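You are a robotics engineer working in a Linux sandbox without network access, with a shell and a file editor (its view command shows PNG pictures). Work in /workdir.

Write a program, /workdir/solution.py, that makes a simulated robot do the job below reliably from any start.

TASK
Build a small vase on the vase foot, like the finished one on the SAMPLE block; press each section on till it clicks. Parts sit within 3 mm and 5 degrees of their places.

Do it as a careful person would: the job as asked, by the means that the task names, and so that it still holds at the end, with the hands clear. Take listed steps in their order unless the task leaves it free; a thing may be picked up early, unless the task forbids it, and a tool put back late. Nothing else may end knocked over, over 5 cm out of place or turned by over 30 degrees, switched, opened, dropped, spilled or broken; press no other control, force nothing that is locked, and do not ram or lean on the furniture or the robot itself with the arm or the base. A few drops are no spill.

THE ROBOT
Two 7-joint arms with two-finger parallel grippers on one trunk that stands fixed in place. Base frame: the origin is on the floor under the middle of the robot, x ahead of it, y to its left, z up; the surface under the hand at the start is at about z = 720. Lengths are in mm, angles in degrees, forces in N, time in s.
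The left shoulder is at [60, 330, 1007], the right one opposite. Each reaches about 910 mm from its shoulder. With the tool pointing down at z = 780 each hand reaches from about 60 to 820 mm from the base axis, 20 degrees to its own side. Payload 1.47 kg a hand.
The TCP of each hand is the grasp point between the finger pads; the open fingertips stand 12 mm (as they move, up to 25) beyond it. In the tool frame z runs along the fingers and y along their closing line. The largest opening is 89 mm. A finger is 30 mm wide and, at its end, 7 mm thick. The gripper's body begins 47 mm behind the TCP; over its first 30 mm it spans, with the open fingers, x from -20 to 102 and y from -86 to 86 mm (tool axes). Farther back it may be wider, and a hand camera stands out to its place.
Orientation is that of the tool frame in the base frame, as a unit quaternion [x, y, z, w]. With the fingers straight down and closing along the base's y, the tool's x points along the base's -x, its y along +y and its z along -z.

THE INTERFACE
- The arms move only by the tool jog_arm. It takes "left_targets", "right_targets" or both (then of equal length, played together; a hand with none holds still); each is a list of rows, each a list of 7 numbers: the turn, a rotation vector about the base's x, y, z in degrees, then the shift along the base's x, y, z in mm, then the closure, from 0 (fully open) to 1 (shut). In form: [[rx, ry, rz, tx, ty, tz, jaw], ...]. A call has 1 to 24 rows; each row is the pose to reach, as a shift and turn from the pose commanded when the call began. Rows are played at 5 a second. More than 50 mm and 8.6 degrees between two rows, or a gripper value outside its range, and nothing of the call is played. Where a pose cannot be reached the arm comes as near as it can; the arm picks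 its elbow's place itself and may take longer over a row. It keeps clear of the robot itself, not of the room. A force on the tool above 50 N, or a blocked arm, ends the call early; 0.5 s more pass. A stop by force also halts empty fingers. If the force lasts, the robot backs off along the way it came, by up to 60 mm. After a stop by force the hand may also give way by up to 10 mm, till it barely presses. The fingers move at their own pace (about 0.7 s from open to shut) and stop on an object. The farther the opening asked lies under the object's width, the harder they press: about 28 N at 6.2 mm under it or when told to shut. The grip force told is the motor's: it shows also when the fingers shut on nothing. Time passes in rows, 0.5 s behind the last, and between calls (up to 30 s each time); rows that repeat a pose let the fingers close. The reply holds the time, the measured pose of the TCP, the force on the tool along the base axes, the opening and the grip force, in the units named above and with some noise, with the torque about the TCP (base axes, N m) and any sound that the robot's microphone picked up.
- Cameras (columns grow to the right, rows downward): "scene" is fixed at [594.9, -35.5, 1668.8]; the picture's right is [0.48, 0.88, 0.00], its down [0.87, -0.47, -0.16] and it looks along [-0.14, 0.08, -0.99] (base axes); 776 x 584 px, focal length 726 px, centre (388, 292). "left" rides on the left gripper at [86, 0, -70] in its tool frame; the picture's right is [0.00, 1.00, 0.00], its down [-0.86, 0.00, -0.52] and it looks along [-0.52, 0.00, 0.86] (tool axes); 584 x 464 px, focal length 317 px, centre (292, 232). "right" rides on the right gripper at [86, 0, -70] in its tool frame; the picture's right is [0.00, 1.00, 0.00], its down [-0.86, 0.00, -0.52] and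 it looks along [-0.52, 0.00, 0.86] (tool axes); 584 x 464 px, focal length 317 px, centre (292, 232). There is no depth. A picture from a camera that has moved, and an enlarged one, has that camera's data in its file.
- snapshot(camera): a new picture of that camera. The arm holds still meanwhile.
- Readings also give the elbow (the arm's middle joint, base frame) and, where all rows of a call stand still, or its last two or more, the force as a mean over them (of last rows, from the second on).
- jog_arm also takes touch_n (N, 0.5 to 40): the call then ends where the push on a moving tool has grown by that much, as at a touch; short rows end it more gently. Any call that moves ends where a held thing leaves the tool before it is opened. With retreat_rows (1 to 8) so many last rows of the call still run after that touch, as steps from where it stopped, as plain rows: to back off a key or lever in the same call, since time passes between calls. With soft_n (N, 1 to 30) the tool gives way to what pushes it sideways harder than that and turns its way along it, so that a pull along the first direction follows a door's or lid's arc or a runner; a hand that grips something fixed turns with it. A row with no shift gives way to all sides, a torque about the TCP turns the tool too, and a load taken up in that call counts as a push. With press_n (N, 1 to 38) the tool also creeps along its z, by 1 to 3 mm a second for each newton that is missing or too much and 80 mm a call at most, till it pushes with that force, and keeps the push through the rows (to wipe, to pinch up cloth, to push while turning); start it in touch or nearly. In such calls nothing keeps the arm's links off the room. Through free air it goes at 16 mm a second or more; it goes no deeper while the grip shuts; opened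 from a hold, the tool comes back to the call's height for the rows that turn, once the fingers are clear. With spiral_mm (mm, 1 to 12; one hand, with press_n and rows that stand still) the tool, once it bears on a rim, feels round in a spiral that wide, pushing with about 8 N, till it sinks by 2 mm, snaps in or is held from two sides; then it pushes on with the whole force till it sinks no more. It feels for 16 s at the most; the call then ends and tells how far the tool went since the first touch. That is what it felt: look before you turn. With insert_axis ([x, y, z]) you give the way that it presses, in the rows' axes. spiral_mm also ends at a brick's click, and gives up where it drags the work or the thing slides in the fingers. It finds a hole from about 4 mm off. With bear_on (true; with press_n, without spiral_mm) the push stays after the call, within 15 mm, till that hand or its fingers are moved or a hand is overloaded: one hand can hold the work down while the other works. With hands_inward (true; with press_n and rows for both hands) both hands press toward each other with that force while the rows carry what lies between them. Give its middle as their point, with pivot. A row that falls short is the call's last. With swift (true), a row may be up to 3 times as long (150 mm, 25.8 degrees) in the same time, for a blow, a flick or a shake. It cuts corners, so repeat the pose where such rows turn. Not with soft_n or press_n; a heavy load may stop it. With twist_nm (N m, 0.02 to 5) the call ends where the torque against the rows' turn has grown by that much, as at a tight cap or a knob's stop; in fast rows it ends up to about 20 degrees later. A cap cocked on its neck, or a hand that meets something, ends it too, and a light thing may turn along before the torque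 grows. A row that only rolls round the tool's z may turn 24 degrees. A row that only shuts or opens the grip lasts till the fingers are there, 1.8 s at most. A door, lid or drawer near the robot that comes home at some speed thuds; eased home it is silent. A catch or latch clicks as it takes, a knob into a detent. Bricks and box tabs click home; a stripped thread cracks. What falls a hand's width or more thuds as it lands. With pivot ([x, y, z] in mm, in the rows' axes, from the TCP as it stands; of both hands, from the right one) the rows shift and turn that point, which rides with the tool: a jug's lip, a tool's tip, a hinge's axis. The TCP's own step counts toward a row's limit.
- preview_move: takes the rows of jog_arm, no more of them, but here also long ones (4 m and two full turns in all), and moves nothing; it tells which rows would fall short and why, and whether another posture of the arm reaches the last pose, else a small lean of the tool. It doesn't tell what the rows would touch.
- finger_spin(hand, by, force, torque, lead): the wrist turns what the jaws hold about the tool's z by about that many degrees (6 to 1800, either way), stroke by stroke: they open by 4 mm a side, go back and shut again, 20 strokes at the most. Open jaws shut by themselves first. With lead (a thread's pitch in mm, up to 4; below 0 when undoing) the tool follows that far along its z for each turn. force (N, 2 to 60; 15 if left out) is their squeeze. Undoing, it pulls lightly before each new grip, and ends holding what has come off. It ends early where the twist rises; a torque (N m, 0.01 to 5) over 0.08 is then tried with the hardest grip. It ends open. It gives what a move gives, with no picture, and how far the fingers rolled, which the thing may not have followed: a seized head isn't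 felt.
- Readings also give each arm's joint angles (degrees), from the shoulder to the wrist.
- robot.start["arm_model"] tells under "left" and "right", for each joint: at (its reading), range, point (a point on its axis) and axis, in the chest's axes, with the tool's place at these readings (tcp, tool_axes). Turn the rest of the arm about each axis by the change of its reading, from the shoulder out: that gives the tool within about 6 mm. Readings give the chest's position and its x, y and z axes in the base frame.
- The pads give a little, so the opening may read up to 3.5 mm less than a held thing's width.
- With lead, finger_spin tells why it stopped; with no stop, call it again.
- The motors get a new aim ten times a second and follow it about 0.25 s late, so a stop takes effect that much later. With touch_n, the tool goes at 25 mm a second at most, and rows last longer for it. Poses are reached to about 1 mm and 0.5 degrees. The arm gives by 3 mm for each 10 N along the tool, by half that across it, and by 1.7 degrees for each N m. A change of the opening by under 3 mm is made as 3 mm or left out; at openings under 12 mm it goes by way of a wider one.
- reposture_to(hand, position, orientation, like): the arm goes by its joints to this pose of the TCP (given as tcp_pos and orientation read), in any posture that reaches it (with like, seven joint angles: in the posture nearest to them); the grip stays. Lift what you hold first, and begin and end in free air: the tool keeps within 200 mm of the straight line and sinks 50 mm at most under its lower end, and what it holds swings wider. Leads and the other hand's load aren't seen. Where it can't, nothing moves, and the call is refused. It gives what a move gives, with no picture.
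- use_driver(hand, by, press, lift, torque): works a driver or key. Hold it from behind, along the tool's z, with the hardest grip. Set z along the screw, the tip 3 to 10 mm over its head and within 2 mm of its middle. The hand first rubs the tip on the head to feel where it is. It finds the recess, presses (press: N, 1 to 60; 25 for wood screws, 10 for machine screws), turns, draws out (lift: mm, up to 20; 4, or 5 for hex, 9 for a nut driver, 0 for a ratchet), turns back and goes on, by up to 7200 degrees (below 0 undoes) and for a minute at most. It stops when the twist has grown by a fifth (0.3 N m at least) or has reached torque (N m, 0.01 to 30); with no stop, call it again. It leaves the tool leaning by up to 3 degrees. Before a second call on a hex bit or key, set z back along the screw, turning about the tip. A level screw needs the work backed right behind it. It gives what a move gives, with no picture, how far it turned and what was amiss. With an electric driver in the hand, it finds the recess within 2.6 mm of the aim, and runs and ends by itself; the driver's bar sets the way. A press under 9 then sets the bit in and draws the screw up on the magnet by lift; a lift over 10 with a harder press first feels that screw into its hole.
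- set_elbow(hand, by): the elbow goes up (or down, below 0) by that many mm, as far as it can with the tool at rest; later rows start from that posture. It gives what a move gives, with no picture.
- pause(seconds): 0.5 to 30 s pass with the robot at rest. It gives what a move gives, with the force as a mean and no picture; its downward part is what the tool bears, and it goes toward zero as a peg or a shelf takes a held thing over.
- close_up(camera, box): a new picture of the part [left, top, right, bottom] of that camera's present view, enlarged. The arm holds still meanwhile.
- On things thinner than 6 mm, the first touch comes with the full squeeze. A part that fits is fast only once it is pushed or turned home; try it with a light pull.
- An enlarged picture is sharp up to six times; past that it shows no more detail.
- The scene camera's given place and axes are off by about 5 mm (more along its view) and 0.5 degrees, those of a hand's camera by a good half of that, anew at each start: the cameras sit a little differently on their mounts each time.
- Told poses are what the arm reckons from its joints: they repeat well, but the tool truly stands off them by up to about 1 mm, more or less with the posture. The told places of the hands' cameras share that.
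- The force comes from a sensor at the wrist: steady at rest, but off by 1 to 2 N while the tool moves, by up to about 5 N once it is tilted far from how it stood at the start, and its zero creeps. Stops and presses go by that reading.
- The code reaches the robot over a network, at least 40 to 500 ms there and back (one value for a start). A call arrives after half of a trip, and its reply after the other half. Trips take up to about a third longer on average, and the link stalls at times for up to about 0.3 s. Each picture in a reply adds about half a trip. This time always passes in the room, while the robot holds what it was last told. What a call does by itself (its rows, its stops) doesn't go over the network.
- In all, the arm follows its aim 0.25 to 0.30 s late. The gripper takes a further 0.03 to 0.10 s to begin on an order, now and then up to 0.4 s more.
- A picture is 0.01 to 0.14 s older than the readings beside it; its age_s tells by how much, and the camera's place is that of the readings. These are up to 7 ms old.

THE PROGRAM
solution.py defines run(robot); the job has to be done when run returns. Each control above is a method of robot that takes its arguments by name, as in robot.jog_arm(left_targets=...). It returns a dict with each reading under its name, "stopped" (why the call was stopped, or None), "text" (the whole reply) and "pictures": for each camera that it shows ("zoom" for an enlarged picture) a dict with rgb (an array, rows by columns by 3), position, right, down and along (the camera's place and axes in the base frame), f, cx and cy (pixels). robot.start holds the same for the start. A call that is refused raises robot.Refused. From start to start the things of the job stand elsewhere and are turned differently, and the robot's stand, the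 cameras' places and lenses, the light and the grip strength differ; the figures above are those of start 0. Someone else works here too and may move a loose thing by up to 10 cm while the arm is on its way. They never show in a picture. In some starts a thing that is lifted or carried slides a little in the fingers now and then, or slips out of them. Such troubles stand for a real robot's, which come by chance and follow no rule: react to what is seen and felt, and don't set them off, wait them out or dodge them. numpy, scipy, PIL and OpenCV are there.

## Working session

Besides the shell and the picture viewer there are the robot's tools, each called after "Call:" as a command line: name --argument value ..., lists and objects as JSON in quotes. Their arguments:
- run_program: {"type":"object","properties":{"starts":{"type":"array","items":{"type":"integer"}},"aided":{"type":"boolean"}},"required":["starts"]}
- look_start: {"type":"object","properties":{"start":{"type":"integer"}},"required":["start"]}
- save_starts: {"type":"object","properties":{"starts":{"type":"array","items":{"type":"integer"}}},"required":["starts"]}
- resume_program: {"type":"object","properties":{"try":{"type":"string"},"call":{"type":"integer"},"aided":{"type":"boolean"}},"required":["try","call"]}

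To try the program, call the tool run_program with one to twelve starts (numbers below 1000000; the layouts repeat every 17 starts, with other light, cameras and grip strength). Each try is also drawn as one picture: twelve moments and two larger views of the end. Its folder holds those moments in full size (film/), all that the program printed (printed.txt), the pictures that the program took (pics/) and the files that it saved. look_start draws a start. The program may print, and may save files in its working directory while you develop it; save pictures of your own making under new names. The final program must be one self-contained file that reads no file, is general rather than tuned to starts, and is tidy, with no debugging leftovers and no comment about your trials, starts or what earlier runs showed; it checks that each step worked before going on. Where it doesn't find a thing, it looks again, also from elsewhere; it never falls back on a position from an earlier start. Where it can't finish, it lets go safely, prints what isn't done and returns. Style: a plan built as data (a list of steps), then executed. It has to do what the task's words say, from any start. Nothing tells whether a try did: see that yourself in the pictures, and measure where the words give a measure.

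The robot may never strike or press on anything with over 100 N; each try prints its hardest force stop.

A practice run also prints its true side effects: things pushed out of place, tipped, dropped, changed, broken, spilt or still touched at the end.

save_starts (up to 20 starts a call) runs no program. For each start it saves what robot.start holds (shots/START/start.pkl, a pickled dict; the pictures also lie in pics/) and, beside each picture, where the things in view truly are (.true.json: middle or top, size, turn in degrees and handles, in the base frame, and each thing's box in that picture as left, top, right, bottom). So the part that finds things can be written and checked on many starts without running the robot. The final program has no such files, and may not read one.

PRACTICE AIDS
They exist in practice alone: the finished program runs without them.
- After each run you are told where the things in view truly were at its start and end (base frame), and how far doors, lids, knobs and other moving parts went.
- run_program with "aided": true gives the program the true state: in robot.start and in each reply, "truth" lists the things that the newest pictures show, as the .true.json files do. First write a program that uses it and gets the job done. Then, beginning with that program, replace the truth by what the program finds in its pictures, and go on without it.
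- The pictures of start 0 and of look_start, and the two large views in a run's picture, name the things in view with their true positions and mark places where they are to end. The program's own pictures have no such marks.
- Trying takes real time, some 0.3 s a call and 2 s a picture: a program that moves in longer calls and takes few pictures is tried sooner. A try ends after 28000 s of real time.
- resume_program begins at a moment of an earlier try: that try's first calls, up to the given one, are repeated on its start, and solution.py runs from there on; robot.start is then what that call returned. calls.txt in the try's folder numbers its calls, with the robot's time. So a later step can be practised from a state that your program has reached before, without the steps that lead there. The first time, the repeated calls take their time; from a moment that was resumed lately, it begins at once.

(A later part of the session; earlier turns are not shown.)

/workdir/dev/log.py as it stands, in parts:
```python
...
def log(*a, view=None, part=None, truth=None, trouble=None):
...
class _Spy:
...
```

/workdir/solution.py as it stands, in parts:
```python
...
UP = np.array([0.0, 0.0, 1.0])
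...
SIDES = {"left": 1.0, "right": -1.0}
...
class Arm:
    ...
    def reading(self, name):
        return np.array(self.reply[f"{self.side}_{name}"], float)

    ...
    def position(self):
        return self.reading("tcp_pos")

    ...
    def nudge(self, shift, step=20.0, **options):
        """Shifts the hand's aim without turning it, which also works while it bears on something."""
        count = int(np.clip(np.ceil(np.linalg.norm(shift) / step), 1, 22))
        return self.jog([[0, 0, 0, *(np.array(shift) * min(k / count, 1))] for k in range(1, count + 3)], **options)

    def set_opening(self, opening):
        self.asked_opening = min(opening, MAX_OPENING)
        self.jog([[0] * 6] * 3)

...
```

Call:
run_program --starts '[133,134,135,136,137,138,139,140,141,142,143,144]'

```text
start 133: the program ran to its end; ended at 491 s after 315 calls; force stops 0; side effects: none; picture: runs/036_start133/film.png
truly, at the start (base frame, mm): vase foot middle [608.0, 76.0, 737.0], turned 40.0 degrees; lower belly cup middle [483.0, 63.0, 736.0], turned -162.0 degrees; belly ring middle [736.0, 88.0, 736.0], turned -179.0 degrees; shoulder ring middle [550.0, -80.0, 736.0], turned 127.0 degrees; neck cone middle [563.0, 16.0, 740.0], turned 50.0 degrees; neck collar middle [420.0, -33.0, 733.0], turned 114.0 degrees; neck bead middle [617.0, 246.0, 733.0], turned 82.0 degrees; throat tube middle [414.0, -156.0, 730.0], turned -148.0 degrees; fluted mouth middle [671.0, 173.0, 734.0], turned 82.0 degrees; small sample vase middle [714.0, -49.0, 857.0], turned -135.0 degrees
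truly, at the end (base frame, mm): vase foot middle [610.0, 75.0, 737.0], turned 38.0 degrees; lower belly cup middle [610.0, 75.0, 762.0], turned -159.0 degrees; belly ring middle [610.0, 75.0, 785.0], turned 173.0 degrees; shoulder ring middle [610.0, 75.0, 809.0], turned 141.0 degrees; neck cone middle [610.0, 75.0, 837.0], turned 146.0 degrees; neck collar middle [610.0, 75.0, 863.0], turned 135.0 degrees; neck bead middle [610.0, 75.0, 880.0], turned 66.0 degrees; throat tube middle [610.0, 75.0, 901.0], turned 50.0 degrees; fluted mouth middle [610.0, 75.0, 922.0], turned 41.0 degrees
The vase is built; every section clicked.

start 134: the program ran to its end; ended at 651 s after 405 calls; force stops 0; side effects: none; picture: runs/036_start134/film.png
truly, at the start (base frame, mm): vase foot middle [585.0, -121.0, 737.0], turned -72.0 degrees; lower belly cup middle [384.0, -123.0, 736.0], turned 110.0 degrees; belly ring middle [820.0, 42.0, 736.0], turned -89.0 degrees; shoulder ring middle [544.0, -275.0, 736.0], turned -20.0 degrees; neck cone middle [650.0, 18.0, 740.0], turned -127.0 degrees; neck collar middle [481.0, -154.0, 733.0], turned -139.0 degrees; neck bead middle [687.0, 167.0, 733.0], turned -72.0 degrees; throat tube middle [564.0, -45.0, 730.0], turned 94.0 degrees; fluted mouth middle [540.0, 59.0, 734.0], turned -54.0 degrees; small sample vase middle [750.0, -85.0, 857.0], turned -135.0 degrees; sample block middle [750.0, -85.0, 734.0], turned -135.0 degrees; hammer middle [728.0, -276.0, 736.0], turned -127.0 degrees
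truly, at the end (base frame, mm): vase foot middle [586.0, -121.0, 737.0], turned -74.0 degrees; lower belly cup middle [586.0, -121.0, 762.0], turned 155.0 degrees; belly ring middle [586.0, -121.0, 785.0], turned -127.0 degrees; shoulder ring middle [586.0, -121.0, 809.0], turned -3.0 degrees; neck cone middle [586.0, -121.0, 837.0], turned -137.0 degrees; neck collar middle [586.0, -121.0, 863.0], turned -145.0 degrees; neck bead middle [586.0, -121.0, 880.0], turned -67.0 degrees; throat tube middle [586.0, -121.0, 901.0], turned -51.0 degrees; fluted mouth middle [586.0, -121.0, 922.0], turned -71.0 degrees
put on the belly ring: the left hand stopped short: stopped in row 5 (left hand): the held thing left the tool; the commanded pose is now the measured one
The vase is built; every section clicked.

start 135: the program ran to its end; ended at 537 s after 338 calls; force stops 0; side effects: none; picture: runs/036_start135/film.png
truly, at the start (base frame, mm): vase foot middle [688.0, -162.0, 737.0], turned 80.0 degrees; lower belly cup middle [598.0, -8.0, 736.0], turned 16.0 degrees; belly ring middle [629.0, 140.0, 736.0], turned -88.0 degrees; shoulder ring middle [564.0, -98.0, 736.0], turned 65.0 degrees; neck cone middle [515.0, -20.0, 740.0], turned -85.0 degrees; neck collar middle [451.0, -134.0, 733.0], turned -166.0 degrees; neck bead middle [476.0, 91.0, 733.0], turned 156.0 degrees; throat tube middle [541.0, 65.0, 730.0], turned -107.0 degrees; fluted mouth middle [398.0, -30.0, 734.0], turned 36.0 degrees; small sample vase middle [690.0, 20.0, 857.0], turned -90.0 degrees; sample block middle [690.0, 20.0, 734.0], turned -90.0 degrees
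truly, at the end (base frame, mm): vase foot middle [688.0, -162.0, 737.0], turned 80.0 degrees; lower belly cup middle [688.0, -162.0, 762.0], turned 60.0 degrees; belly ring middle [688.0, -162.0, 785.0], turned -149.0 degrees; shoulder ring middle [688.0, -162.0, 809.0], turned 58.0 degrees; neck cone middle [688.0, -162.0, 837.0], turned -103.0 degrees; neck collar middle [688.0, -162.0, 863.0], turned -179.0 degrees; neck bead middle [688.0, -162.0, 880.0], turned 124.0 degrees; throat tube middle [688.0, -162.0, 901.0], turned -105.0 degrees; fluted mouth middle [688.0, -162.0, 922.0], turned 25.0 degrees
put on the belly ring: the belly ring is not where it seemed to be
The vase is built; every section clicked.

start 136: the program ran to its end; ended at 797 s after 494 calls; force stops 0; side effects: none; picture: runs/036_start136/film.png
truly, at the start (base frame, mm): vase foot middle [553.0, -65.0, 737.0], turned -129.0 degrees; lower belly cup middle [339.0, -127.0, 736.0], turned 4.0 degrees; belly ring middle [644.0, 28.0, 736.0], turned -171.0 degrees; shoulder ring middle [443.0, -190.0, 736.0], turned -16.0 degrees; neck cone middle [759.0, 55.0, 740.0], turned 25.0 degrees; neck collar middle [546.0, -196.0, 733.0], turned -120.0 degrees; neck bead middle [567.0, 176.0, 733.0], turned -70.0 degrees; throat tube middle [532.0, 6.0, 730.0], turned 103.0 degrees; fluted mouth middle [531.0, 85.0, 734.0], turned 49.0 degrees; small sample vase middle [679.0, -85.0, 857.0], turned -135.0 degrees; hammer middle [658.0, -276.0, 736.0], turned -127.0 degrees; sample block middle [679.0, -85.0, 734.0], turned -135.0 degrees; marker pen middle [757.0, -360.0, 729.0], turned -120.0 degrees; ring punch middle [901.0, -179.0, 790.0], turned -135.0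 degrees; spanner middle [827.0, -49.0, 725.0], turned -130.0 degrees
truly, at the end (base frame, mm): vase foot middle [555.0, -65.0, 737.0], turned -128.0 degrees; lower belly cup middle [555.0, -65.0, 763.0], turned 14.0 degrees; belly ring middle [555.0, -65.0, 786.0], turned 168.0 degrees; shoulder ring middle [555.0, -65.0, 810.0], turned -11.0 degrees; neck cone middle [555.0, -65.0, 838.0], turned -18.0 degrees; neck collar middle [555.0, -65.0, 864.0], turned -101.0 degrees; neck bead middle [555.0, -65.0, 881.0], turned -88.0 degrees; throat tube middle [555.0, -65.0, 902.0], turned 106.0 degrees; fluted mouth middle [659.0, -224.0, 736.0], turned 78.0 degrees
put on the neck collar: the neck collar is not where it seemed to be
press home the fluted mouth: the fluted mouth did not click
press home the fluted mouth: the fingertips missed the top of the vase
press home the fluted mouth: the fingertips missed the top of the vase
press home the fluted mouth: the vase is not where it seemed to be
press home the fluted mouth: the fingertips missed the top of the vase
press home the fluted mouth: the fingertips missed the top of the vase
press home the fluted mouth: the fingertips missed the top of the vase
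press home the fluted mouth: the fingertips missed the top of the vase
Not done: press home the fluted mouth

start 137: the program ran to its end; ended at 794 s after 425 calls; force stops 0; side effects: none; picture: runs/036_start137/film.png
truly, at the start (base frame, mm): vase foot middle [412.0, 36.0, 737.0], turned -112.0 degrees; lower belly cup middle [290.0, 116.0, 736.0], turned -180.0 degrees; belly ring middle [366.0, 360.0, 736.0], turned 153.0 degrees; shoulder ring middle [297.0, 193.0, 736.0], turned -99.0 degrees; neck cone middle [252.0, 425.0, 740.0], turned -164.0 degrees; neck collar middle [449.0, 238.0, 733.0], turned -135.0 degrees; neck bead middle [367.0, 490.0, 733.0], turned -58.0 degrees; throat tube middle [243.0, 44.0, 730.0], turned -143.0 degrees; fluted mouth middle [439.0, 563.0, 734.0], turned -18.0 degrees; small sample vase middle [490.0, 320.0, 857.0], turned -90.0 degrees; spanner middle [570.0, 450.0, 725.0], turned -85.0 degrees; sample block middle [490.0, 320.0, 734.0], turned -90.0 degrees; hammer middle [610.0, 170.0, 736.0], turned -82.0 degrees; dot punch middle [714.0, 530.0, 789.0], turned -90.0 degrees; ring punch middle [714.0, 410.0, 790.0], turned -90.0 degrees
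truly, at the end (base frame, mm): vase foot middle [411.0, 34.0, 737.0], turned -112.0 degrees; lower belly cup middle [411.0, 34.0, 762.0], turned 151.0 degrees; belly ring middle [411.0, 34.0, 785.0], turned 62.0 degrees; shoulder ring middle [411.0, 34.0, 809.0], turned -118.0 degrees; neck cone middle [411.0, 34.0, 837.0], turned -179.0 degrees; neck collar middle [411.0, 34.0, 863.0], turned 153.0 degrees; neck bead middle [411.0, 34.0, 880.0], turned -123.0 degrees; throat tube middle [411.0, 34.0, 901.0], turned 110.0 degrees; fluted mouth middle [411.0, 34.0, 922.0], turned -88.0 degrees
put on the throat tube: the right hand stopped short: stopped in row 7 (right hand): the held thing left the tool; the commanded pose is now the measured one
The vase is built; every section clicked.

start 138: the program ran to its end; ended at 580 s after 351 calls; force stops 0; side effects: none; picture: runs/036_start138/film.png
truly, at the start (base frame, mm): vase foot middle [485.0, -61.0, 737.0], turned 30.0 degrees; lower belly cup middle [583.0, -160.0, 736.0], turned 98.0 degrees; belly ring middle [613.0, 96.0, 736.0], turned -83.0 degrees; shoulder ring middle [440.0, -169.0, 736.0], turned 152.0 degrees; neck cone middle [667.0, -53.0, 740.0], turned -171.0 degrees; neck collar middle [570.0, -280.0, 733.0], turned -34.0 degrees; neck bead middle [732.0, 97.0, 733.0], turned -103.0 degrees; throat tube middle [577.0, -24.0, 730.0], turned 88.0 degrees; fluted mouth middle [699.0, 44.0, 734.0], turned -132.0 degrees; small sample vase middle [750.0, -85.0, 857.0], turned -135.0 degrees; hammer middle [728.0, -276.0, 736.0], turned -127.0 degrees; sample block middle [750.0, -85.0, 734.0], turned -135.0 degrees
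truly, at the end (base frame, mm): vase foot middle [486.0, -61.0, 737.0], turned 29.0 degrees; lower belly cup middle [486.0, -61.0, 762.0], turned 109.0 degrees; belly ring middle [486.0, -61.0, 785.0], turned -29.0 degrees; shoulder ring middle [486.0, -61.0, 809.0], turned 162.0 degrees; neck cone middle [486.0, -61.0, 837.0], turned -163.0 degrees; neck collar middle [486.0, -61.0, 863.0], turned -8.0 degrees; neck bead middle [486.0, -61.0, 880.0], turned -155.0 degrees; throat tube middle [486.0, -61.0, 901.0], turned -147.0 degrees; fluted mouth middle [486.0, -61.0, 922.0], turned -150.0 degrees
The vase is built; every section clicked.

start 139: the program ran to its end; ended at 950 s after 501 calls; force stops 0; side effects: none; picture: runs/036_start139/film.png
truly, at the start (base frame, mm): vase foot middle [335.0, 202.0, 737.0], turned 174.0 degrees; lower belly cup middle [343.0, 101.0, 736.0], turned -47.0 degrees; belly ring middle [324.0, 584.0, 736.0], turned 140.0 degrees; shoulder ring middle [434.0, 189.0, 736.0], turned 170.0 degrees; neck cone middle [314.0, 297.0, 740.0], turned -105.0 degrees; neck collar middle [393.0, 416.0, 733.0], turned -98.0 degrees; neck bead middle [344.0, 505.0, 733.0], turned -21.0 degrees; throat tube middle [420.0, 272.0, 730.0], turned 46.0 degrees; fluted mouth middle [301.0, 387.0, 734.0], turned -40.0 degrees; hammer middle [610.0, 220.0, 736.0], turned -82.0 degrees; small sample vase middle [490.0, 370.0, 857.0], turned -90.0 degrees; sample block middle [490.0, 370.0, 734.0], turned -90.0 degrees; spanner middle [570.0, 500.0, 725.0], turned -85.0 degrees; marker pen middle [740.0, 230.0, 729.0], turned -75.0 degrees; dot punch middle [714.0, 580.0, 789.0], turned -90.0 degrees; ring punch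 middle [714.0, 460.0, 790.0], turned -90.0 degrees
truly, at the end (base frame, mm): vase foot middle [336.0, 202.0, 737.0], turned 173.0 degrees; belly ring middle [336.0, 202.0, 785.0], turned 71.0 degrees; shoulder ring middle [336.0, 202.0, 809.0], turned 88.0 degrees; neck cone middle [336.0, 202.0, 837.0], turned -124.0 degrees; neck collar middle [336.0, 202.0, 862.0], turned 134.0 degrees; neck bead middle [336.0, 202.0, 880.0], turned -76.0 degrees; throat tube middle [336.0, 202.0, 900.0], turned 95.0 degrees; fluted mouth middle [336.0, 202.0, 922.0], turned -75.0 degrees
put on the shoulder ring: the right hand stopped short: stopped in row 5 (right hand): the held thing left the tool; the commanded pose is now the measured one
put on the neck cone: the right hand stopped short: stopped in row 5 (right hand): the held thing left the tool; the commanded pose is now the measured one
The vase is built; every section clicked.

start 140: the program ran to its end; ended at 732 s after 352 calls; force stops 0; side effects: none; picture: runs/036_start140/film.png
truly, at the start (base frame, mm): vase foot middle [757.0, -33.0, 737.0], turned 9.0 degrees; lower belly cup middle [492.0, -58.0, 736.0], turned -94.0 degrees; belly ring middle [678.0, 86.0, 736.0], turned -113.0 degrees; shoulder ring middle [482.0, -200.0, 736.0], turned 47.0 degrees; neck cone middle [561.0, 9.0, 740.0], turned 38.0 degrees; neck collar middle [467.0, -333.0, 733.0], turned -33.0 degrees; neck bead middle [638.0, -74.0, 733.0], turned -166.0 degrees; throat tube middle [542.0, -144.0, 730.0], turned 96.0 degrees; fluted mouth middle [586.0, -193.0, 734.0], turned -58.0 degrees; small sample vase middle [714.0, -191.0, 857.0], turned -135.0 degrees; sample block middle [714.0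, -191.0, 734.0], turned -135.0 degrees
truly, at the end (base frame, mm): vase foot middle [757.0, -33.0, 737.0], turned 7.0 degrees; lower belly cup middle [758.0, -33.0, 761.0], turned -51.0 degrees; belly ring middle [758.0, -33.0, 785.0], turned -111.0 degrees; shoulder ring middle [758.0, -33.0, 809.0], turned 128.0 degrees; neck cone middle [758.0, -33.0, 837.0], turned 72.0 degrees; neck bead middle [758.0, -33.0, 880.0], turned -122.0 degrees; throat tube middle [758.0, -33.0, 900.0], turned 122.0 degrees; fluted mouth middle [758.0, -33.0, 922.0], turned 10.0 degrees
The vase is built; every section clicked.

start 141: the program ran to its end; ended at 706 s after 350 calls; force stops 0; side effects: none; picture: runs/036_start141/film.png
truly, at the start (base frame, mm): vase foot middle [524.0, -66.0, 737.0], turned -9.0 degrees; lower belly cup middle [429.0, -19.0, 736.0], turned 154.0 degrees; belly ring middle [591.0, 114.0, 736.0], turned -34.0 degrees; shoulder ring middle [452.0, -182.0, 736.0], turned 52.0 degrees; neck cone middle [716.0, 323.0, 740.0], turned 52.0 degrees; neck collar middle [598.0, 29.0, 733.0], turned 58.0 degrees; neck bead middle [484.0, 189.0, 733.0], turned -151.0 degrees; throat tube middle [404.0, -93.0, 730.0], turned -158.0 degrees; fluted mouth middle [501.0, 67.0, 734.0], turned 109.0 degrees; small sample vase middle [679.0, -14.0, 857.0], turned -135.0 degrees; sample block middle [679.0, -14.0, 734.0], turned -135.0 degrees; hammer middle [658.0, -205.0, 736.0], turned -127.0 degrees
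truly, at the end (base frame, mm): vase foot middle [526.0, -65.0, 737.0], turned -9.0 degrees; lower belly cup middle [526.0, -65.0, 762.0], turned 143.0 degrees; belly ring middle [526.0, -65.0, 785.0], turned -105.0 degrees; shoulder ring middle [526.0, -65.0, 809.0], turned 61.0 degrees; neck cone middle [526.0, -65.0, 837.0], turned 12.0 degrees; neck collar middle [526.0, -65.0, 862.0], turned 70.0 degrees; neck bead middle [526.0, -65.0, 880.0], turned -171.0 degrees; throat tube middle [526.0, -65.0, 901.0], turned -115.0 degrees; fluted mouth middle [526.0, -65.0, 922.0], turned 96.0 degrees
The vase is built; every section clicked.

start 142: the program ran to its end; ended at 677 s after 361 calls; force stops 0; side effects: none; picture: runs/036_start142/film.png
truly, at the start (base frame, mm): vase foot middle [353.0, -83.0, 737.0], turned 153.0 degrees; lower belly cup middle [465.0, -168.0, 736.0], turned 175.0 degrees; belly ring middle [645.0, 16.0, 736.0], turned -139.0 degrees; shoulder ring middle [515.0, -247.0, 736.0], turned -31.0 degrees; neck cone middle [724.0, 96.0, 740.0], turned 9.0 degrees; neck collar middle [430.0, -279.0, 733.0], turned -180.0 degrees; neck bead middle [589.0, -146.0, 733.0], turned -64.0 degrees; throat tube middle [374.0, -207.0, 730.0], turned -157.0 degrees; fluted mouth middle [742.0, -39.0, 734.0], turned 73.0 degrees; small sample vase middle [679.0, -155.0, 857.0], turned -135.0 degrees; hammer middle [658.0, -346.0, 736.0], turned -127.0 degrees; sample block middle [679.0, -155.0, 734.0], turned -135.0 degrees
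truly, at the end (base frame, mm): vase foot middle [353.0, -85.0, 737.0], turned 152.0 degrees; lower belly cup middle [353.0, -85.0, 762.0], turned 170.0 degrees; belly ring middle [353.0, -85.0, 785.0], turned -165.0 degrees; shoulder ring middle [353.0, -85.0, 809.0], turned -4.0 degrees; neck cone middle [353.0, -85.0, 837.0], turned -34.0 degrees; neck collar middle [353.0, -85.0, 863.0], turned -176.0 degrees; neck bead middle [353.0, -85.0, 880.0], turned -63.0 degrees; throat tube middle [353.0, -85.0, 901.0], turned 36.0 degrees; fluted mouth middle [353.0, -85.0, 922.0], turned 33.0 degrees
The vase is built; every section clicked.

start 143: the program ran to its end; ended at 657 s after 368 calls; force stops 0; side effects: none; picture: runs/036_start143/film.png
truly, at the start (base frame, mm): vase foot middle [568.0, -88.0, 737.0], turned -39.0 degrees; lower belly cup middle [483.0, -32.0, 736.0], turned -119.0 degrees; belly ring middle [638.0, -16.0, 736.0], turned 128.0 degrees; shoulder ring middle [596.0, -209.0, 736.0], turned -46.0 degrees; neck cone middle [663.0, 112.0, 740.0], turned -8.0 degrees; neck collar middle [551.0, 77.0, 733.0], turned -117.0 degrees; neck bead middle [750.0, 92.0, 733.0], turned -29.0 degrees; throat tube middle [642.0, -106.0, 730.0], turned 131.0 degrees; fluted mouth middle [757.0, 258.0, 734.0], turned 177.0 degrees; small sample vase middle [785.0, -49.0, 857.0], turned -135.0 degrees; hammer middle [764.0, -240.0, 736.0], turned -127.0 degrees; sample block middle [785.0, -49.0, 734.0], turned -135.0 degrees
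truly, at the end (base frame, mm): vase foot middle [570.0, -89.0, 737.0], turned -39.0 degrees; lower belly cup middle [570.0, -89.0, 762.0], turned -116.0 degrees; belly ring middle [570.0, -89.0, 785.0], turned 75.0 degrees; shoulder ring middle [570.0, -89.0, 809.0], turned -4.0 degrees; neck cone middle [570.0, -89.0, 837.0], turned -28.0 degrees; neck collar middle [570.0, -89.0, 863.0], turned -133.0 degrees; neck bead middle [570.0, -89.0, 880.0], turned -20.0 degrees; throat tube middle [570.0, -89.0, 901.0], turned -164.0 degrees; fluted mouth middle [570.0, -89.0, 922.0], turned 143.0 degrees
The vase is built; every section clicked.

start 144: the program ran to its end; ended at 613 s after 347 calls; force stops 0; side effects: none; picture: runs/036_start144/film.png
truly, at the start (base frame, mm): vase foot middle [550.0, 45.0, 737.0], turned -157.0 degrees; lower belly cup middle [396.0, -5.0, 736.0], turned 92.0 degrees; belly ring middle [642.0, 156.0, 736.0], turned -24.0 degrees; shoulder ring middle [393.0, -171.0, 736.0], turned 90.0 degrees; neck cone middle [469.0, 86.0, 740.0], turned -91.0 degrees; neck collar middle [550.0, -153.0, 733.0], turned -135.0 degrees; neck bead middle [589.0, -40.0, 733.0], turned -29.0 degrees; throat tube middle [411.0, -82.0, 730.0], turned 105.0 degrees; fluted mouth middle [521.0, 167.0, 734.0], turned -123.0 degrees; small sample vase middle [714.0, -49.0, 857.0], turned -135.0 degrees; hammer middle [693.0, -240.0, 736.0], turned -127.0 degrees; sample block middle [714.0, -49.0, 734.0], turned -135.0 degrees
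truly, at the end (base frame, mm): vase foot middle [551.0, 44.0, 737.0], turned -158.0 degrees; lower belly cup middle [551.0, 44.0, 762.0], turned 106.0 degrees; belly ring middle [551.0, 44.0, 785.0], turned -37.0 degrees; shoulder ring middle [551.0, 44.0, 809.0], turned 89.0 degrees; neck cone middle [551.0, 44.0, 837.0], turned -60.0 degrees; neck collar middle [551.0, 44.0, 863.0], turned -120.0 degrees; neck bead middle [551.0, 44.0, 880.0], turned 47.0 degrees; throat tube middle [551.0, 44.0, 901.0], turned -135.0 degrees; fluted mouth middle [551.0, 44.0, 922.0], turned -134.0 degrees
put on the shoulder ring: the shoulder ring is not where it seemed to be
put on the neck bead: the left hand stopped short: stopped in row 5 (left hand): the held thing left the tool; the commanded pose is now the measured one
The vase is built; every section clicked.
```

View /workdir/runs/036_start136/film.png

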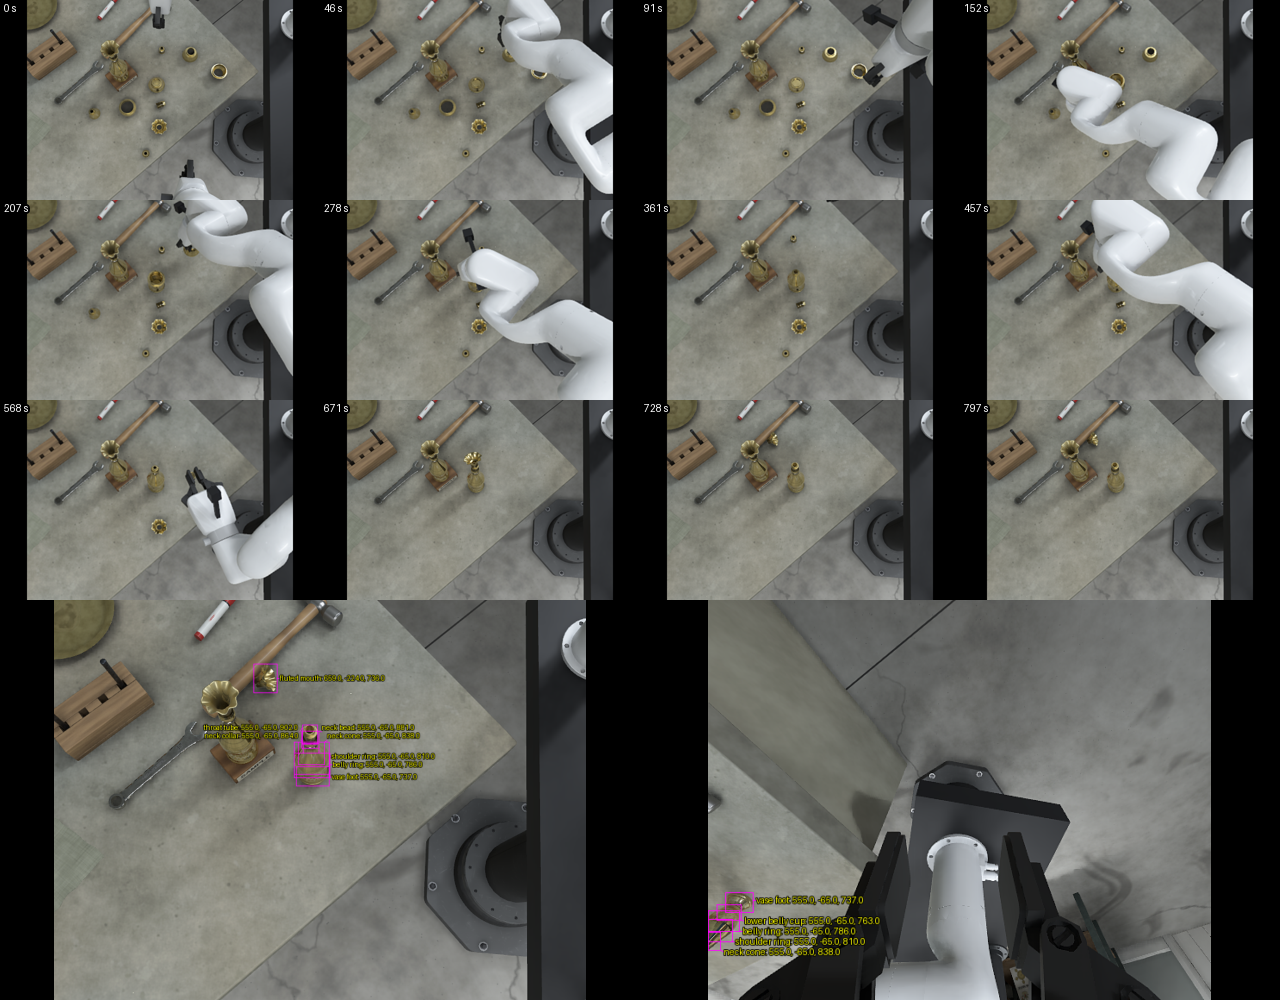

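```bash
cd /workdir; ls runs/036_start136/pics | wc -l; ls runs/036_start136/pics | tail -150 | grep png | tr '\n' ' '; echo; sed -n 280,400p runs/036_start136/calls.txt | tr '\n' ';'
```

```text
408
322_zoom.png 323_zoom.png 326_zoom.png 327_zoom.png 340_scene.png 341_zoom.png 342_zoom.png 343_zoom.png 344_zoom.png 347_zoom.png 349_zoom.png 364_scene.png 365_zoom.png 366_zoom.png 367_zoom.png 368_zoom.png 371_zoom.png 373_zoom.png 381_zoom.png 382_zoom.png 384_zoom.png 385_zoom.png 396_scene.png 397_zoom.png 398_zoom.png 399_zoom.png 402_zoom.png 404_zoom.png 410_zoom.png 411_zoom.png 413_zoom.png 414_zoom.png 422_zoom.png 424_zoom.png 435_scene.png 436_zoom.png 437_zoom.png 438_zoom.png 441_zoom.png 443_zoom.png 450_scene.png 451_zoom.png 452_zoom.png 453_zoom.png 456_zoom.png 458_zoom.png 465_scene.png 466_zoom.png 467_zoom.png 468_zoom.png 471_zoom.png 474_scene.png 475_zoom.png 476_zoom.png 477_zoom.png 480_zoom.png 482_zoom.png 489_scene.png 490_zoom.png 491_zoom.png 492_zoom.png 495_zoom.png 497_zoom.png 504_scene.png 505_zoom.png 506_zoom.png 507_zoom.png 510_zoom.png 512_zoom.png 519_scene.png 520_zoom.png 521_zoom.png 522_zoom.png 525_zoom.png 527_zoom.png 
280 443.9 s jog_arm;281 443.9 s close_up;282 445.4 s jog_arm;283 447.2 s jog_arm;284 448.6 s jog_arm;285 450.2 s jog_arm;286 454.6 s jog_arm;287 454.7 s close_up;288 454.9 s close_up;289 456.7 s jog_arm;290 456.8 s close_up;291 457.0 s close_up;292 458.7 s jog_arm;293 462.9 s jog_arm;294 464.4 s jog_arm;295 465.8 s jog_arm;296 467.1 s jog_arm;297 468.6 s jog_arm;298 470.0 s jog_arm;299 471.8 s jog_arm;300 473.2 s jog_arm;301 475.0 s jog_arm;302 477.0 s jog_arm;303 479.9 s reposture_to;304 480.0 s snapshot;305 480.6 s close_up;306 481.1 s close_up;307 481.2 s close_up;308 481.4 s close_up;309 497.0 s reposture_to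;310 500.4 s jog_arm;311 500.5 s close_up;312 502.0 s jog_arm;313 502.1 s close_up;314 503.6 s jog_arm;315 506.4 s jog_arm;316 507.8 s jog_arm;317 509.4 s jog_arm;318 516.5 s jog_arm;319 520.1 s jog_arm;320 522.3 s jog_arm;321 526.1 s jog_arm;322 527.5 s jog_arm;323 529.3 s jog_arm;324 532.9 s jog_arm;325 535.7 s reposture_to;326 535.8 s snapshot;327 536.5 s close_up;328 537.0 s close_up;329 537.1 s close_up;330 537.2 s close_up;331 551.0 s reposture_to;332 553.2 s jog_arm;333 553.3 s close_up;334 554.8 s jog_arm;335 554.9 s close_up;336 556.4 s jog_arm;337 559.2 s jog_arm;338 560.2 s jog_arm;339 561.6 s jog_arm;340 563.2 s jog_arm;341 568.5 s jog_arm;342 568.5 s close_up;343 568.8 s close_up;344 570.9 s jog_arm;345 571.0 s close_up;346 571.2 s close_up;347 572.9 s jog_arm;348 577.1 s jog_arm;349 578.6 s jog_arm;350 580.0 s jog_arm;351 581.4 s jog_arm;352 582.8 s jog_arm;353 584.2 s jog_arm;354 586.0 s jog_arm;355 590.5 s jog_arm;356 594.2 s reposture_to;357 594.3 s snapshot;358 594.9 s close_up;359 595.5 s close_up;360 595.6 s close_up;361 599.5 s reposture_to;362 601.9 s jog_arm;363 602.0 s close_up;364 603.4 s jog_arm;365 603.4 s close_up;366 604.8 s jog_arm;367 607.3 s jog_arm;368 608.9 s jog_arm;369 610.5 s jog_arm;370 614.3 s jog_arm;371 614.4 s close_up;372 614.6 s close_up;373 616.3 s jog_arm;374 616.4 s close_up;375 616.6 s close_up;376 618.4 s jog_arm;377 620.7 s jog_arm;378 624.4 s jog_arm;379 625.8 s jog_arm;380 627.6 s jog_arm;381 629.0 s jog_arm;382 629.0 s close_up;383 630.5 s jog_arm;384 630.6 s close_up;385 632.3 s jog_arm;386 633.3 s jog_arm;387 635.8 s jog_arm;388 637.2 s jog_arm;389 639.2 s jog_arm;390 640.6 s jog_arm;391 641.8 s jog_arm;392 643.6 s jog_arm;393 645.2 s jog_arm;394 648.1 s reposture_to;395 648.2 s snapshot;396 648.8 s close_up;397 649.4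 s close_up;398 649.5 s close_up;399 652.9 s reposture_to;400 654.5 s jog_arm;
```

```bash
cd /workdir; cat dev/log.py; cat dev/mk.sh; cat dev/x8.py | head -60
```

```text
# ---- development only ----
import pickle as _pk
from PIL import Image as _Im
np.set_printoptions(precision=2, suppress=True, linewidth=170)
_F = open('log.txt', 'w'); _print = print
def print(*a, file=None, **k):
    _print(*a, file=_F, flush=True)
    if file is None and not str(a[0]).startswith('    !!'): _print(*a)
_n = [0]; _R = [None]; _T = {}; _time = [0]
def _overlay(view, part, size=464):
    im = view.rgb.astype(np.uint8).copy()
    uv = view.project(view.edges_of(part, 1.0)[0])
    for u in uv: cv2.circle(im, tuple(int(x) for x in np.round(u * 16)), 14, (255, 0, 0), -1, cv2.LINE_AA, 4)
    return im
def log(*a, view=None, part=None, truth=None, trouble=None):
    if trouble is not None:
        if isinstance(trouble, Trouble): return
        if 'FLOOR' in str(trouble): raise trouble
        import traceback; a = (*a, traceback.format_exc())
    a = [round(float(x), 2) if isinstance(x, (float, np.floating)) else x for x in a]
    if view is not None:
        _n[0] += 1; _Im.fromarray(_overlay(view, part)).save(f'fit{_n[0]:03d}.jpg', quality=88); a.append(f'#{_n[0]}')
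        if a[0] == 'load':
            v = copy(view); v.fields = {}; v.rgb = view.rgb.astype(np.uint8)
            _pk.dump(dict(rgb=v.rgb, f=v.f, centre=v.centre, eye=v.eye, axes=v.axes, fingers=vars(v.screens[0]), name=part.shape.name, base=part.base, axis=part.axis, truth=_T.get(part.shape.name)), open(f'load{_n[0]:03d}.pkl', 'wb'))
    if truth and truth in _T: a += ['TRUE', _T[truth]['centre'], _T[truth]['tilt']]
    print(f'[{_time[0]:.0f}s c{_R[0].n}]', *[str(x).replace('array', '').replace('np.float64', '') for x in a], flush=True, file=_F)
class _Spy:
    def __init__(s, r): s.r = r; s.n = 0; s.start = r.start; s.Refused = r.Refused
    def __getattr__(s, k):
        f = getattr(s.r, k)
        def g(**kw):
            s.n += 1; rep = f(**kw); _time[0] = rep.get('time_s', _time[0])
            for t in rep.get('truth') or []: _T[t['name']] = t
            if rep.get('heard') or (rep.get('stopped') and 'as much as was asked' not in rep['stopped']): print(f'    !! c{s.n}', k, rep.get('heard'), rep.get('stopped'))
            if k == 'jog_arm' and 'out of reach' in rep['text']: print(f'    !! c{s.n} OOR', rep['text'][rep['text'].find('out of reach') - 80:][:260].replace('\n', ' '), rep['left_tcp_pos'], rep['left_joint angles'], rep['right_tcp_pos'], rep['right_joint angles'])
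            return rep
        return g
_run = run
def run(robot):
    _R[0] = r = _Spy(robot)
    _run(r)
cd /workdir && cat src/*.py dev/log.py > solution.py && python3 -c "import ast;ast.parse(open('solution.py').read())" && wc -l solution.py

_run1 = _run
def _run(robot):
    due = [CONE, BEAD, THROAT, MOUTH]
    best_move = Handling.best_move
    def forced(h, part, bound=np.inf):
        if part.shape in due:
            cost, shove = cheapest(o for side in SIDES if not h.handicaps[side] for o in possible_shoves(side, part, h.obstacles))
            if shove:
                due.remove(part.shape); log('FORCED shove', part.shape.name, part.middle, part.lean)
                return cost, shove
        return best_move(h, part, bound)
    Handling.best_move = forced
    _run1(robot)
```

```bash
cd /workdir; python3 - <<'E'
from PIL import Image, ImageDraw
names=['381','382','384','385','402','404','410','411','413','414','422','424','436','437','441','443','451','456','458','466']
names=['402','404','410','411','413','414','422','424','436','437','441','443','451','452','456','458']
W,H=390,310
im=Image.new('RGB',(W*4,H*4))
for k,n in enumerate(names):
    t=Image.open(f'runs/036_start136/pics/{n}_zoom.png').convert('RGB').resize((W,H)); ImageDraw.Draw(t).text((4,4),n,fill=(255,0,0)); im.paste(t,(k%4*W,k//4*H))
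im.save('m136.jpg',quality=88)
E
sed -n 400,440p runs/036_start136/calls.txt | tr '\n' ';'; cat runs/036_start136/pics/422_zoom.json; ls runs/036_start136
```

```text
400 654.5 s jog_arm;401 654.6 s close_up;402 656.3 s jog_arm;403 656.3 s close_up;404 658.0 s jog_arm;405 659.0 s jog_arm;406 664.4 s jog_arm;407 666.2 s jog_arm;408 668.0 s jog_arm;409 671.2 s reposture_to;410 671.5 s snapshot;411 672.1 s close_up;412 672.6 s close_up;413 672.8 s close_up;414 675.9 s reposture_to;415 677.4 s jog_arm;416 677.5 s close_up;417 679.0 s jog_arm;418 679.1 s close_up;419 680.8 s jog_arm;420 682.0 s jog_arm;421 687.4 s jog_arm;422 689.2 s jog_arm;423 690.8 s jog_arm;424 693.8 s reposture_to;425 693.9 s snapshot;426 694.5 s close_up;427 695.1 s close_up;428 695.2 s close_up;429 698.6 s reposture_to;430 700.2 s jog_arm;431 700.3 s close_up;432 702.2 s jog_arm;433 705.2 s reposture_to;434 705.3 s snapshot;435 706.0 s close_up;436 706.5 s close_up;437 706.7 s close_up;438 709.9 s reposture_to;439 711.4 s jog_arm;440 711.4 s close_up;{"position": [579.0, -52.5, 1052.0], "right": [0.474, -0.8805, -0.0012], "down": [-0.7532, -0.4063, 0.5173], "along": [-0.4561, -0.2444, -0.8558], "f": 494.9, "cx": 299.8, "cy": 362.3, "age_s": 0.017}calls.txt
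film
film.png
pics
printed.txt
solution.py
```

View /workdir/m136.jpg

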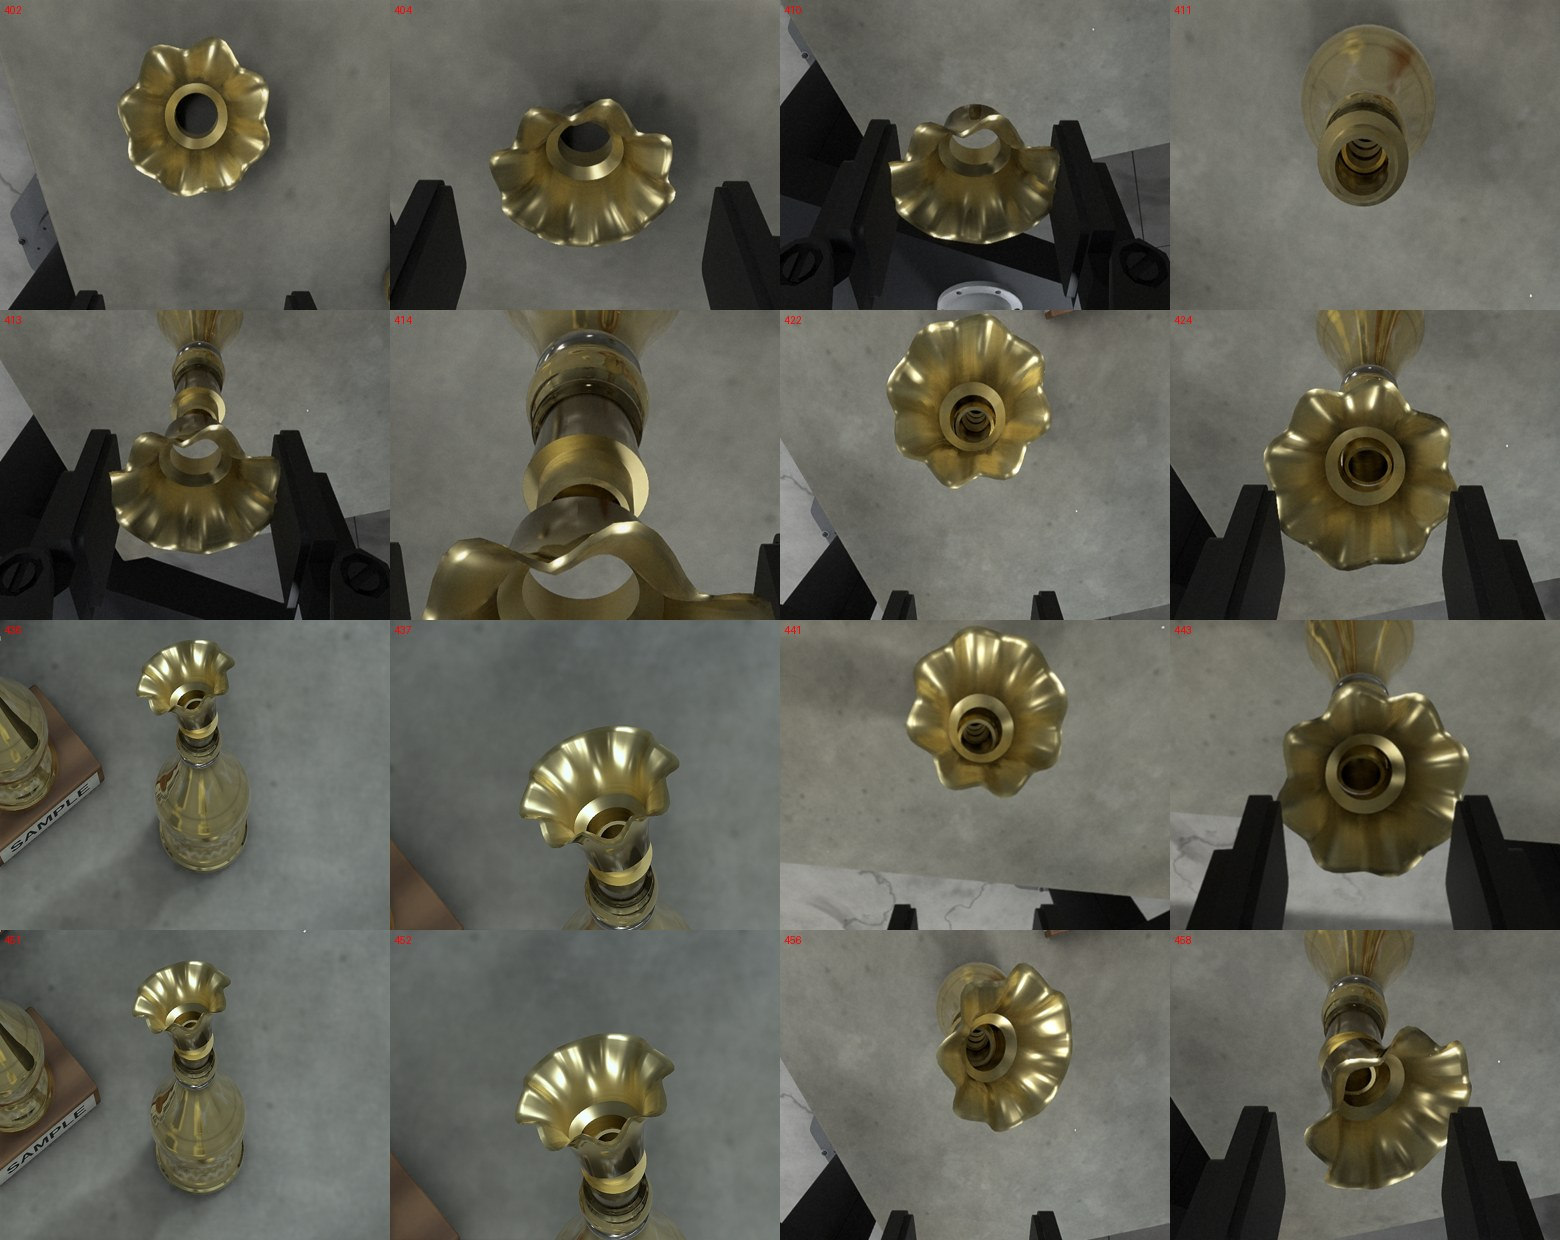

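```bash
cd /workdir; sh dev/mk.sh
```

```text
2182 solution.py
```

Call:
run_program --starts '[136]' --aided true

```text
start 136: the program ran to its end; ended at 598 s after 373 calls; force stops 0; side effects: none; picture: runs/037_start136/film.png
truly, at the start (base frame, mm): vase foot middle [553.0, -65.0, 737.0], turned -129.0 degrees; lower belly cup middle [339.0, -127.0, 736.0], turned 4.0 degrees; belly ring middle [644.0, 28.0, 736.0], turned -171.0 degrees; shoulder ring middle [443.0, -190.0, 736.0], turned -16.0 degrees; neck cone middle [759.0, 55.0, 740.0], turned 25.0 degrees; neck collar middle [546.0, -196.0, 733.0], turned -120.0 degrees; neck bead middle [567.0, 176.0, 733.0], turned -70.0 degrees; throat tube middle [532.0, 6.0, 730.0], turned 103.0 degrees; fluted mouth middle [531.0, 85.0, 734.0], turned 49.0 degrees; small sample vase middle [679.0, -85.0, 857.0], turned -135.0 degrees; hammer middle [658.0, -276.0, 736.0], turned -127.0 degrees; sample block middle [679.0, -85.0, 734.0], turned -135.0 degrees; marker pen middle [757.0, -360.0, 729.0], turned -120.0 degrees; ring punch middle [901.0, -179.0, 790.0], turned -135.0 degrees; spanner middle [827.0, -49.0, 725.0], turned -130.0 degrees
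truly, at the end (base frame, mm): vase foot middle [555.0, -66.0, 737.0], turned -127.0 degrees; lower belly cup middle [555.0, -67.0, 761.0], turned 11.0 degrees; belly ring middle [555.0, -67.0, 785.0], turned 165.0 degrees; shoulder ring middle [555.0, -67.0, 809.0], turned -15.0 degrees; neck cone middle [555.0, -67.0, 837.0], turned -22.0 degrees; neck collar middle [555.0, -67.0, 862.0], turned -111.0 degrees; neck bead middle [555.0, -67.0, 880.0], turned -85.0 degrees; throat tube middle [555.0, -67.0, 900.0], turned -41.0 degrees; fluted mouth middle [555.0, -67.0, 922.0], turned 38.0 degrees
put on the neck bead: the neck bead is not where it seemed to be
The vase is built; every section clicked.
```

```bash
cd /workdir; grep -n "===== put on the fluted mouth" runs/037_start136/log.txt; sed -n '/===== put on the fluted mouth/,$p' runs/037_start136/log.txt | cut -c1-230
cat > dev/p1.py <<'E'

def run(robot):
    _R[0] = r = _Spy(robot)
    arms = {s: Arm(r, s) for s in SIDES}
    arm = min(arms.values(), key=lambda a: a.position[2])
    arm.asked_opening = 0
    def state(tag):
        rep = r.snapshot(camera=arm.side)
        T = {t['name']: t for t in rep.get('truth') or []}
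        log(tag, arm.pose, arm.force, arm.reading('torque'), arm.opening, arm.reply['stopped'], {k: (T[k]['centre'], T[k]['tilt']) for k in ('fluted mouth', 'throat tube', 'vase foot') if k in T})
    state('start')
    log(_T.get('fluted mouth'))
    arm.nudge(-UP * 15, 0.6, touch_n=3.5); state('first')
    arm.nudge(-UP * 15, 0.6, touch_n=6); state('second')
    arm.set_opening(arm.opening + 11); state('open')
    arm.nudge(UP * 35, 8); state('up')
E
cat src/*.py dev/log.py dev/p1.py > solution.py
```

```text
343:[531s c330] ===== put on the fluted mouth 0
[531s c330] ===== put on the fluted mouth 0
[539s c334]    stack 0.83
[539s c336]    found fluted mouth 1.56 0.0
[539s c336] survey [] {'fluted mouth': (([530.,  85., 734.]), 0)} [554.84 -66.68 720.  ]
[539s c336] choose 0.51 ('left', ([530.16,  84.98, 754.88, -27.53,   0.  ])) -1.99 None
[539s c336] viewpoints fluted mouth 0.0 [-53.  28.  14.   0.   0.] 17.0 {0: 1.2}
[547s c338] elbow 1.8 [477. 112. 797. -27.   0.] [ 26.  16.   1. 128.  -1.  36.   1.]
[547s c339] sight fluted mouth [530.53  84.68 719.41] [ 0.37 -0.3  -0.59] 0.62 [] cover 0.88 #55
[549s c340] elbow 1.2 [531.  85. 784. -28.   0.] [ 28.  26.  -1. 114.   0.  39.  -1.]
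[549s c341] sight fluted mouth [529.66  85.   718.94] [-0.97  0.35 -1.06] 0.61 [] cover 0.91 #56
[549s c341] both [530.55  84.56 747.23] [-0.06 -0.04  0.03] [0. 0. 1.] 0.61 0.59 edges 250.46 TRUE [531.0, 85.0, 734.0] 0
[553s c343] down [ 0.35 -0.16 -0.31] [ 0.1  0.4 -0.1] None
[554s c344] grip 48.0 50.0 [ 0.35 -0.16 -0.11] [0.3 0.6 0. ] 28.0
[556s c345] yaw -38.72 [555.1  -66.98 962.77 -38.72  -0.28]
[556s c345] viewpoints throat tube -0.28 [-47.  38.  10.   0.   0.] 0.0 {0: 1.1}
[559s c346] elbow 7.15 [508. -29. 973. -39.  -0.] [34. 20.  5. 90. -2. 70.  1.]
[559s c347] load [-0.79  0.19  0.92] [0.02 0.   0.  ] 0.52 [(0.57)] 48.0 #57 TRUE [508.0, -29.0, 952.0] 0
[559s c348] sight throat tube [554.75 -66.76 719.47] [-0.09 -0.08 -0.53] 0.36 [] cover 0.86 #58
[561s c349] elbow 7.44 [555. -67. 963. -39.   1.] [35. 33.  5. 72. -3. 74.  2.]
[561s c350] load [ 0.25 -0.05 -0.2 ] [ 0.02 -0.    0.  ] 0.53 [(0.52)] 48.0 #59 TRUE [556.0, -67.0, 942.0] 1
[561s c351] sight throat tube [555.07 -67.14 720.28] [ 0.23 -0.37  0.28] 0.43 [] cover 0.79 #60
[561s c351] both [554.69 -66.9  915.47] [-0.02 -0.04 -0.  ] [-0. -0.  1.] 0.44 0.45 edges 261.76 TRUE [555.0, -66.0, 900.0] 0
[563s c352] over [-0.71  0.11  0.54] [ 0.2  0.5 -0.4] [35.2 31.5  5.1 76.6 -2.9 69.7  1.7]
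[567s c353] entered 6.36 [ 0.39 -0.19 -8.86] [0.1 0.1 1. ] True None
[567s c353] ===== press home the fluted mouth 0
[570s c355] viewpoints fluted mouth 0.0 [-47.  38.  10.   0.   0.] 0.0 {0: 1.2}
[571s c356] elbow 7.25 [508. -29. 983. -39.   0.] [34. 20.  6. 89. -2. 71.  1.]
[571s c357] sight fluted mouth [554.66 -66.77 720.99] [-0.18  0.01  0.99] 0.53 [] cover 0.93 #61
[573s c358] elbow 7.87 [554. -66. 972. -39.   0.] [35. 34.  6. 69. -3. 77.  2.]
[573s c359] sight fluted mouth [555.28 -67.39 721.91] [ 0.71 -0.72  1.91] 0.4 [] cover 0.87 #62
[573s c359] both [554.42 -66.85 935.96] [-0.12 -0.04  0.05] [-0.  0.  1.] 0.52 0.53 edges 250.03 TRUE [555.0, -66.0, 923.0] 0
[580s c362] touch [ 0.48 -0.85  0.3 ] [-0.3  0.2  0.6] True
[580s c362]   press [0. 0. 0.] [-0.3  0.2  0.6] None 40.8
[581s c363]   press [ 0.2 -0.3 -0.1] [-0.5  0.3  4. ] None 40.8
[583s c364]   press [ 0.1 -0.3 -0.4] [-0.6  0.5  8.8] None 40.8
[584s c365]   press [ 0.2 -0.4 -0.5] [-0.7  0.5 12. ] None 41.2
[586s c366]   press [ 0.6 -0.2 -0.6] [-0.9  0.3 13.7] None 41.5
[587s c367]   press [ 0.4 -0.2 -0.7] [-1.   0.6 16.1] None 41.5
    !! c368 jog_arm snap None
[589s c368]   press [ 1.   0.3 -1.4] [-1.1  2.4 18.6] snap 39.5
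[591s c369] eased [ 0.1  0.5 -0.8] [0.6 0.4 2.5]
    !! c370 jog_arm None stopped in row 3 (left hand): the held thing left the tool; the commanded pose is now the measured one
[593s c371] ===== take the hands clear 0
The vase is built; every section clicked.
```

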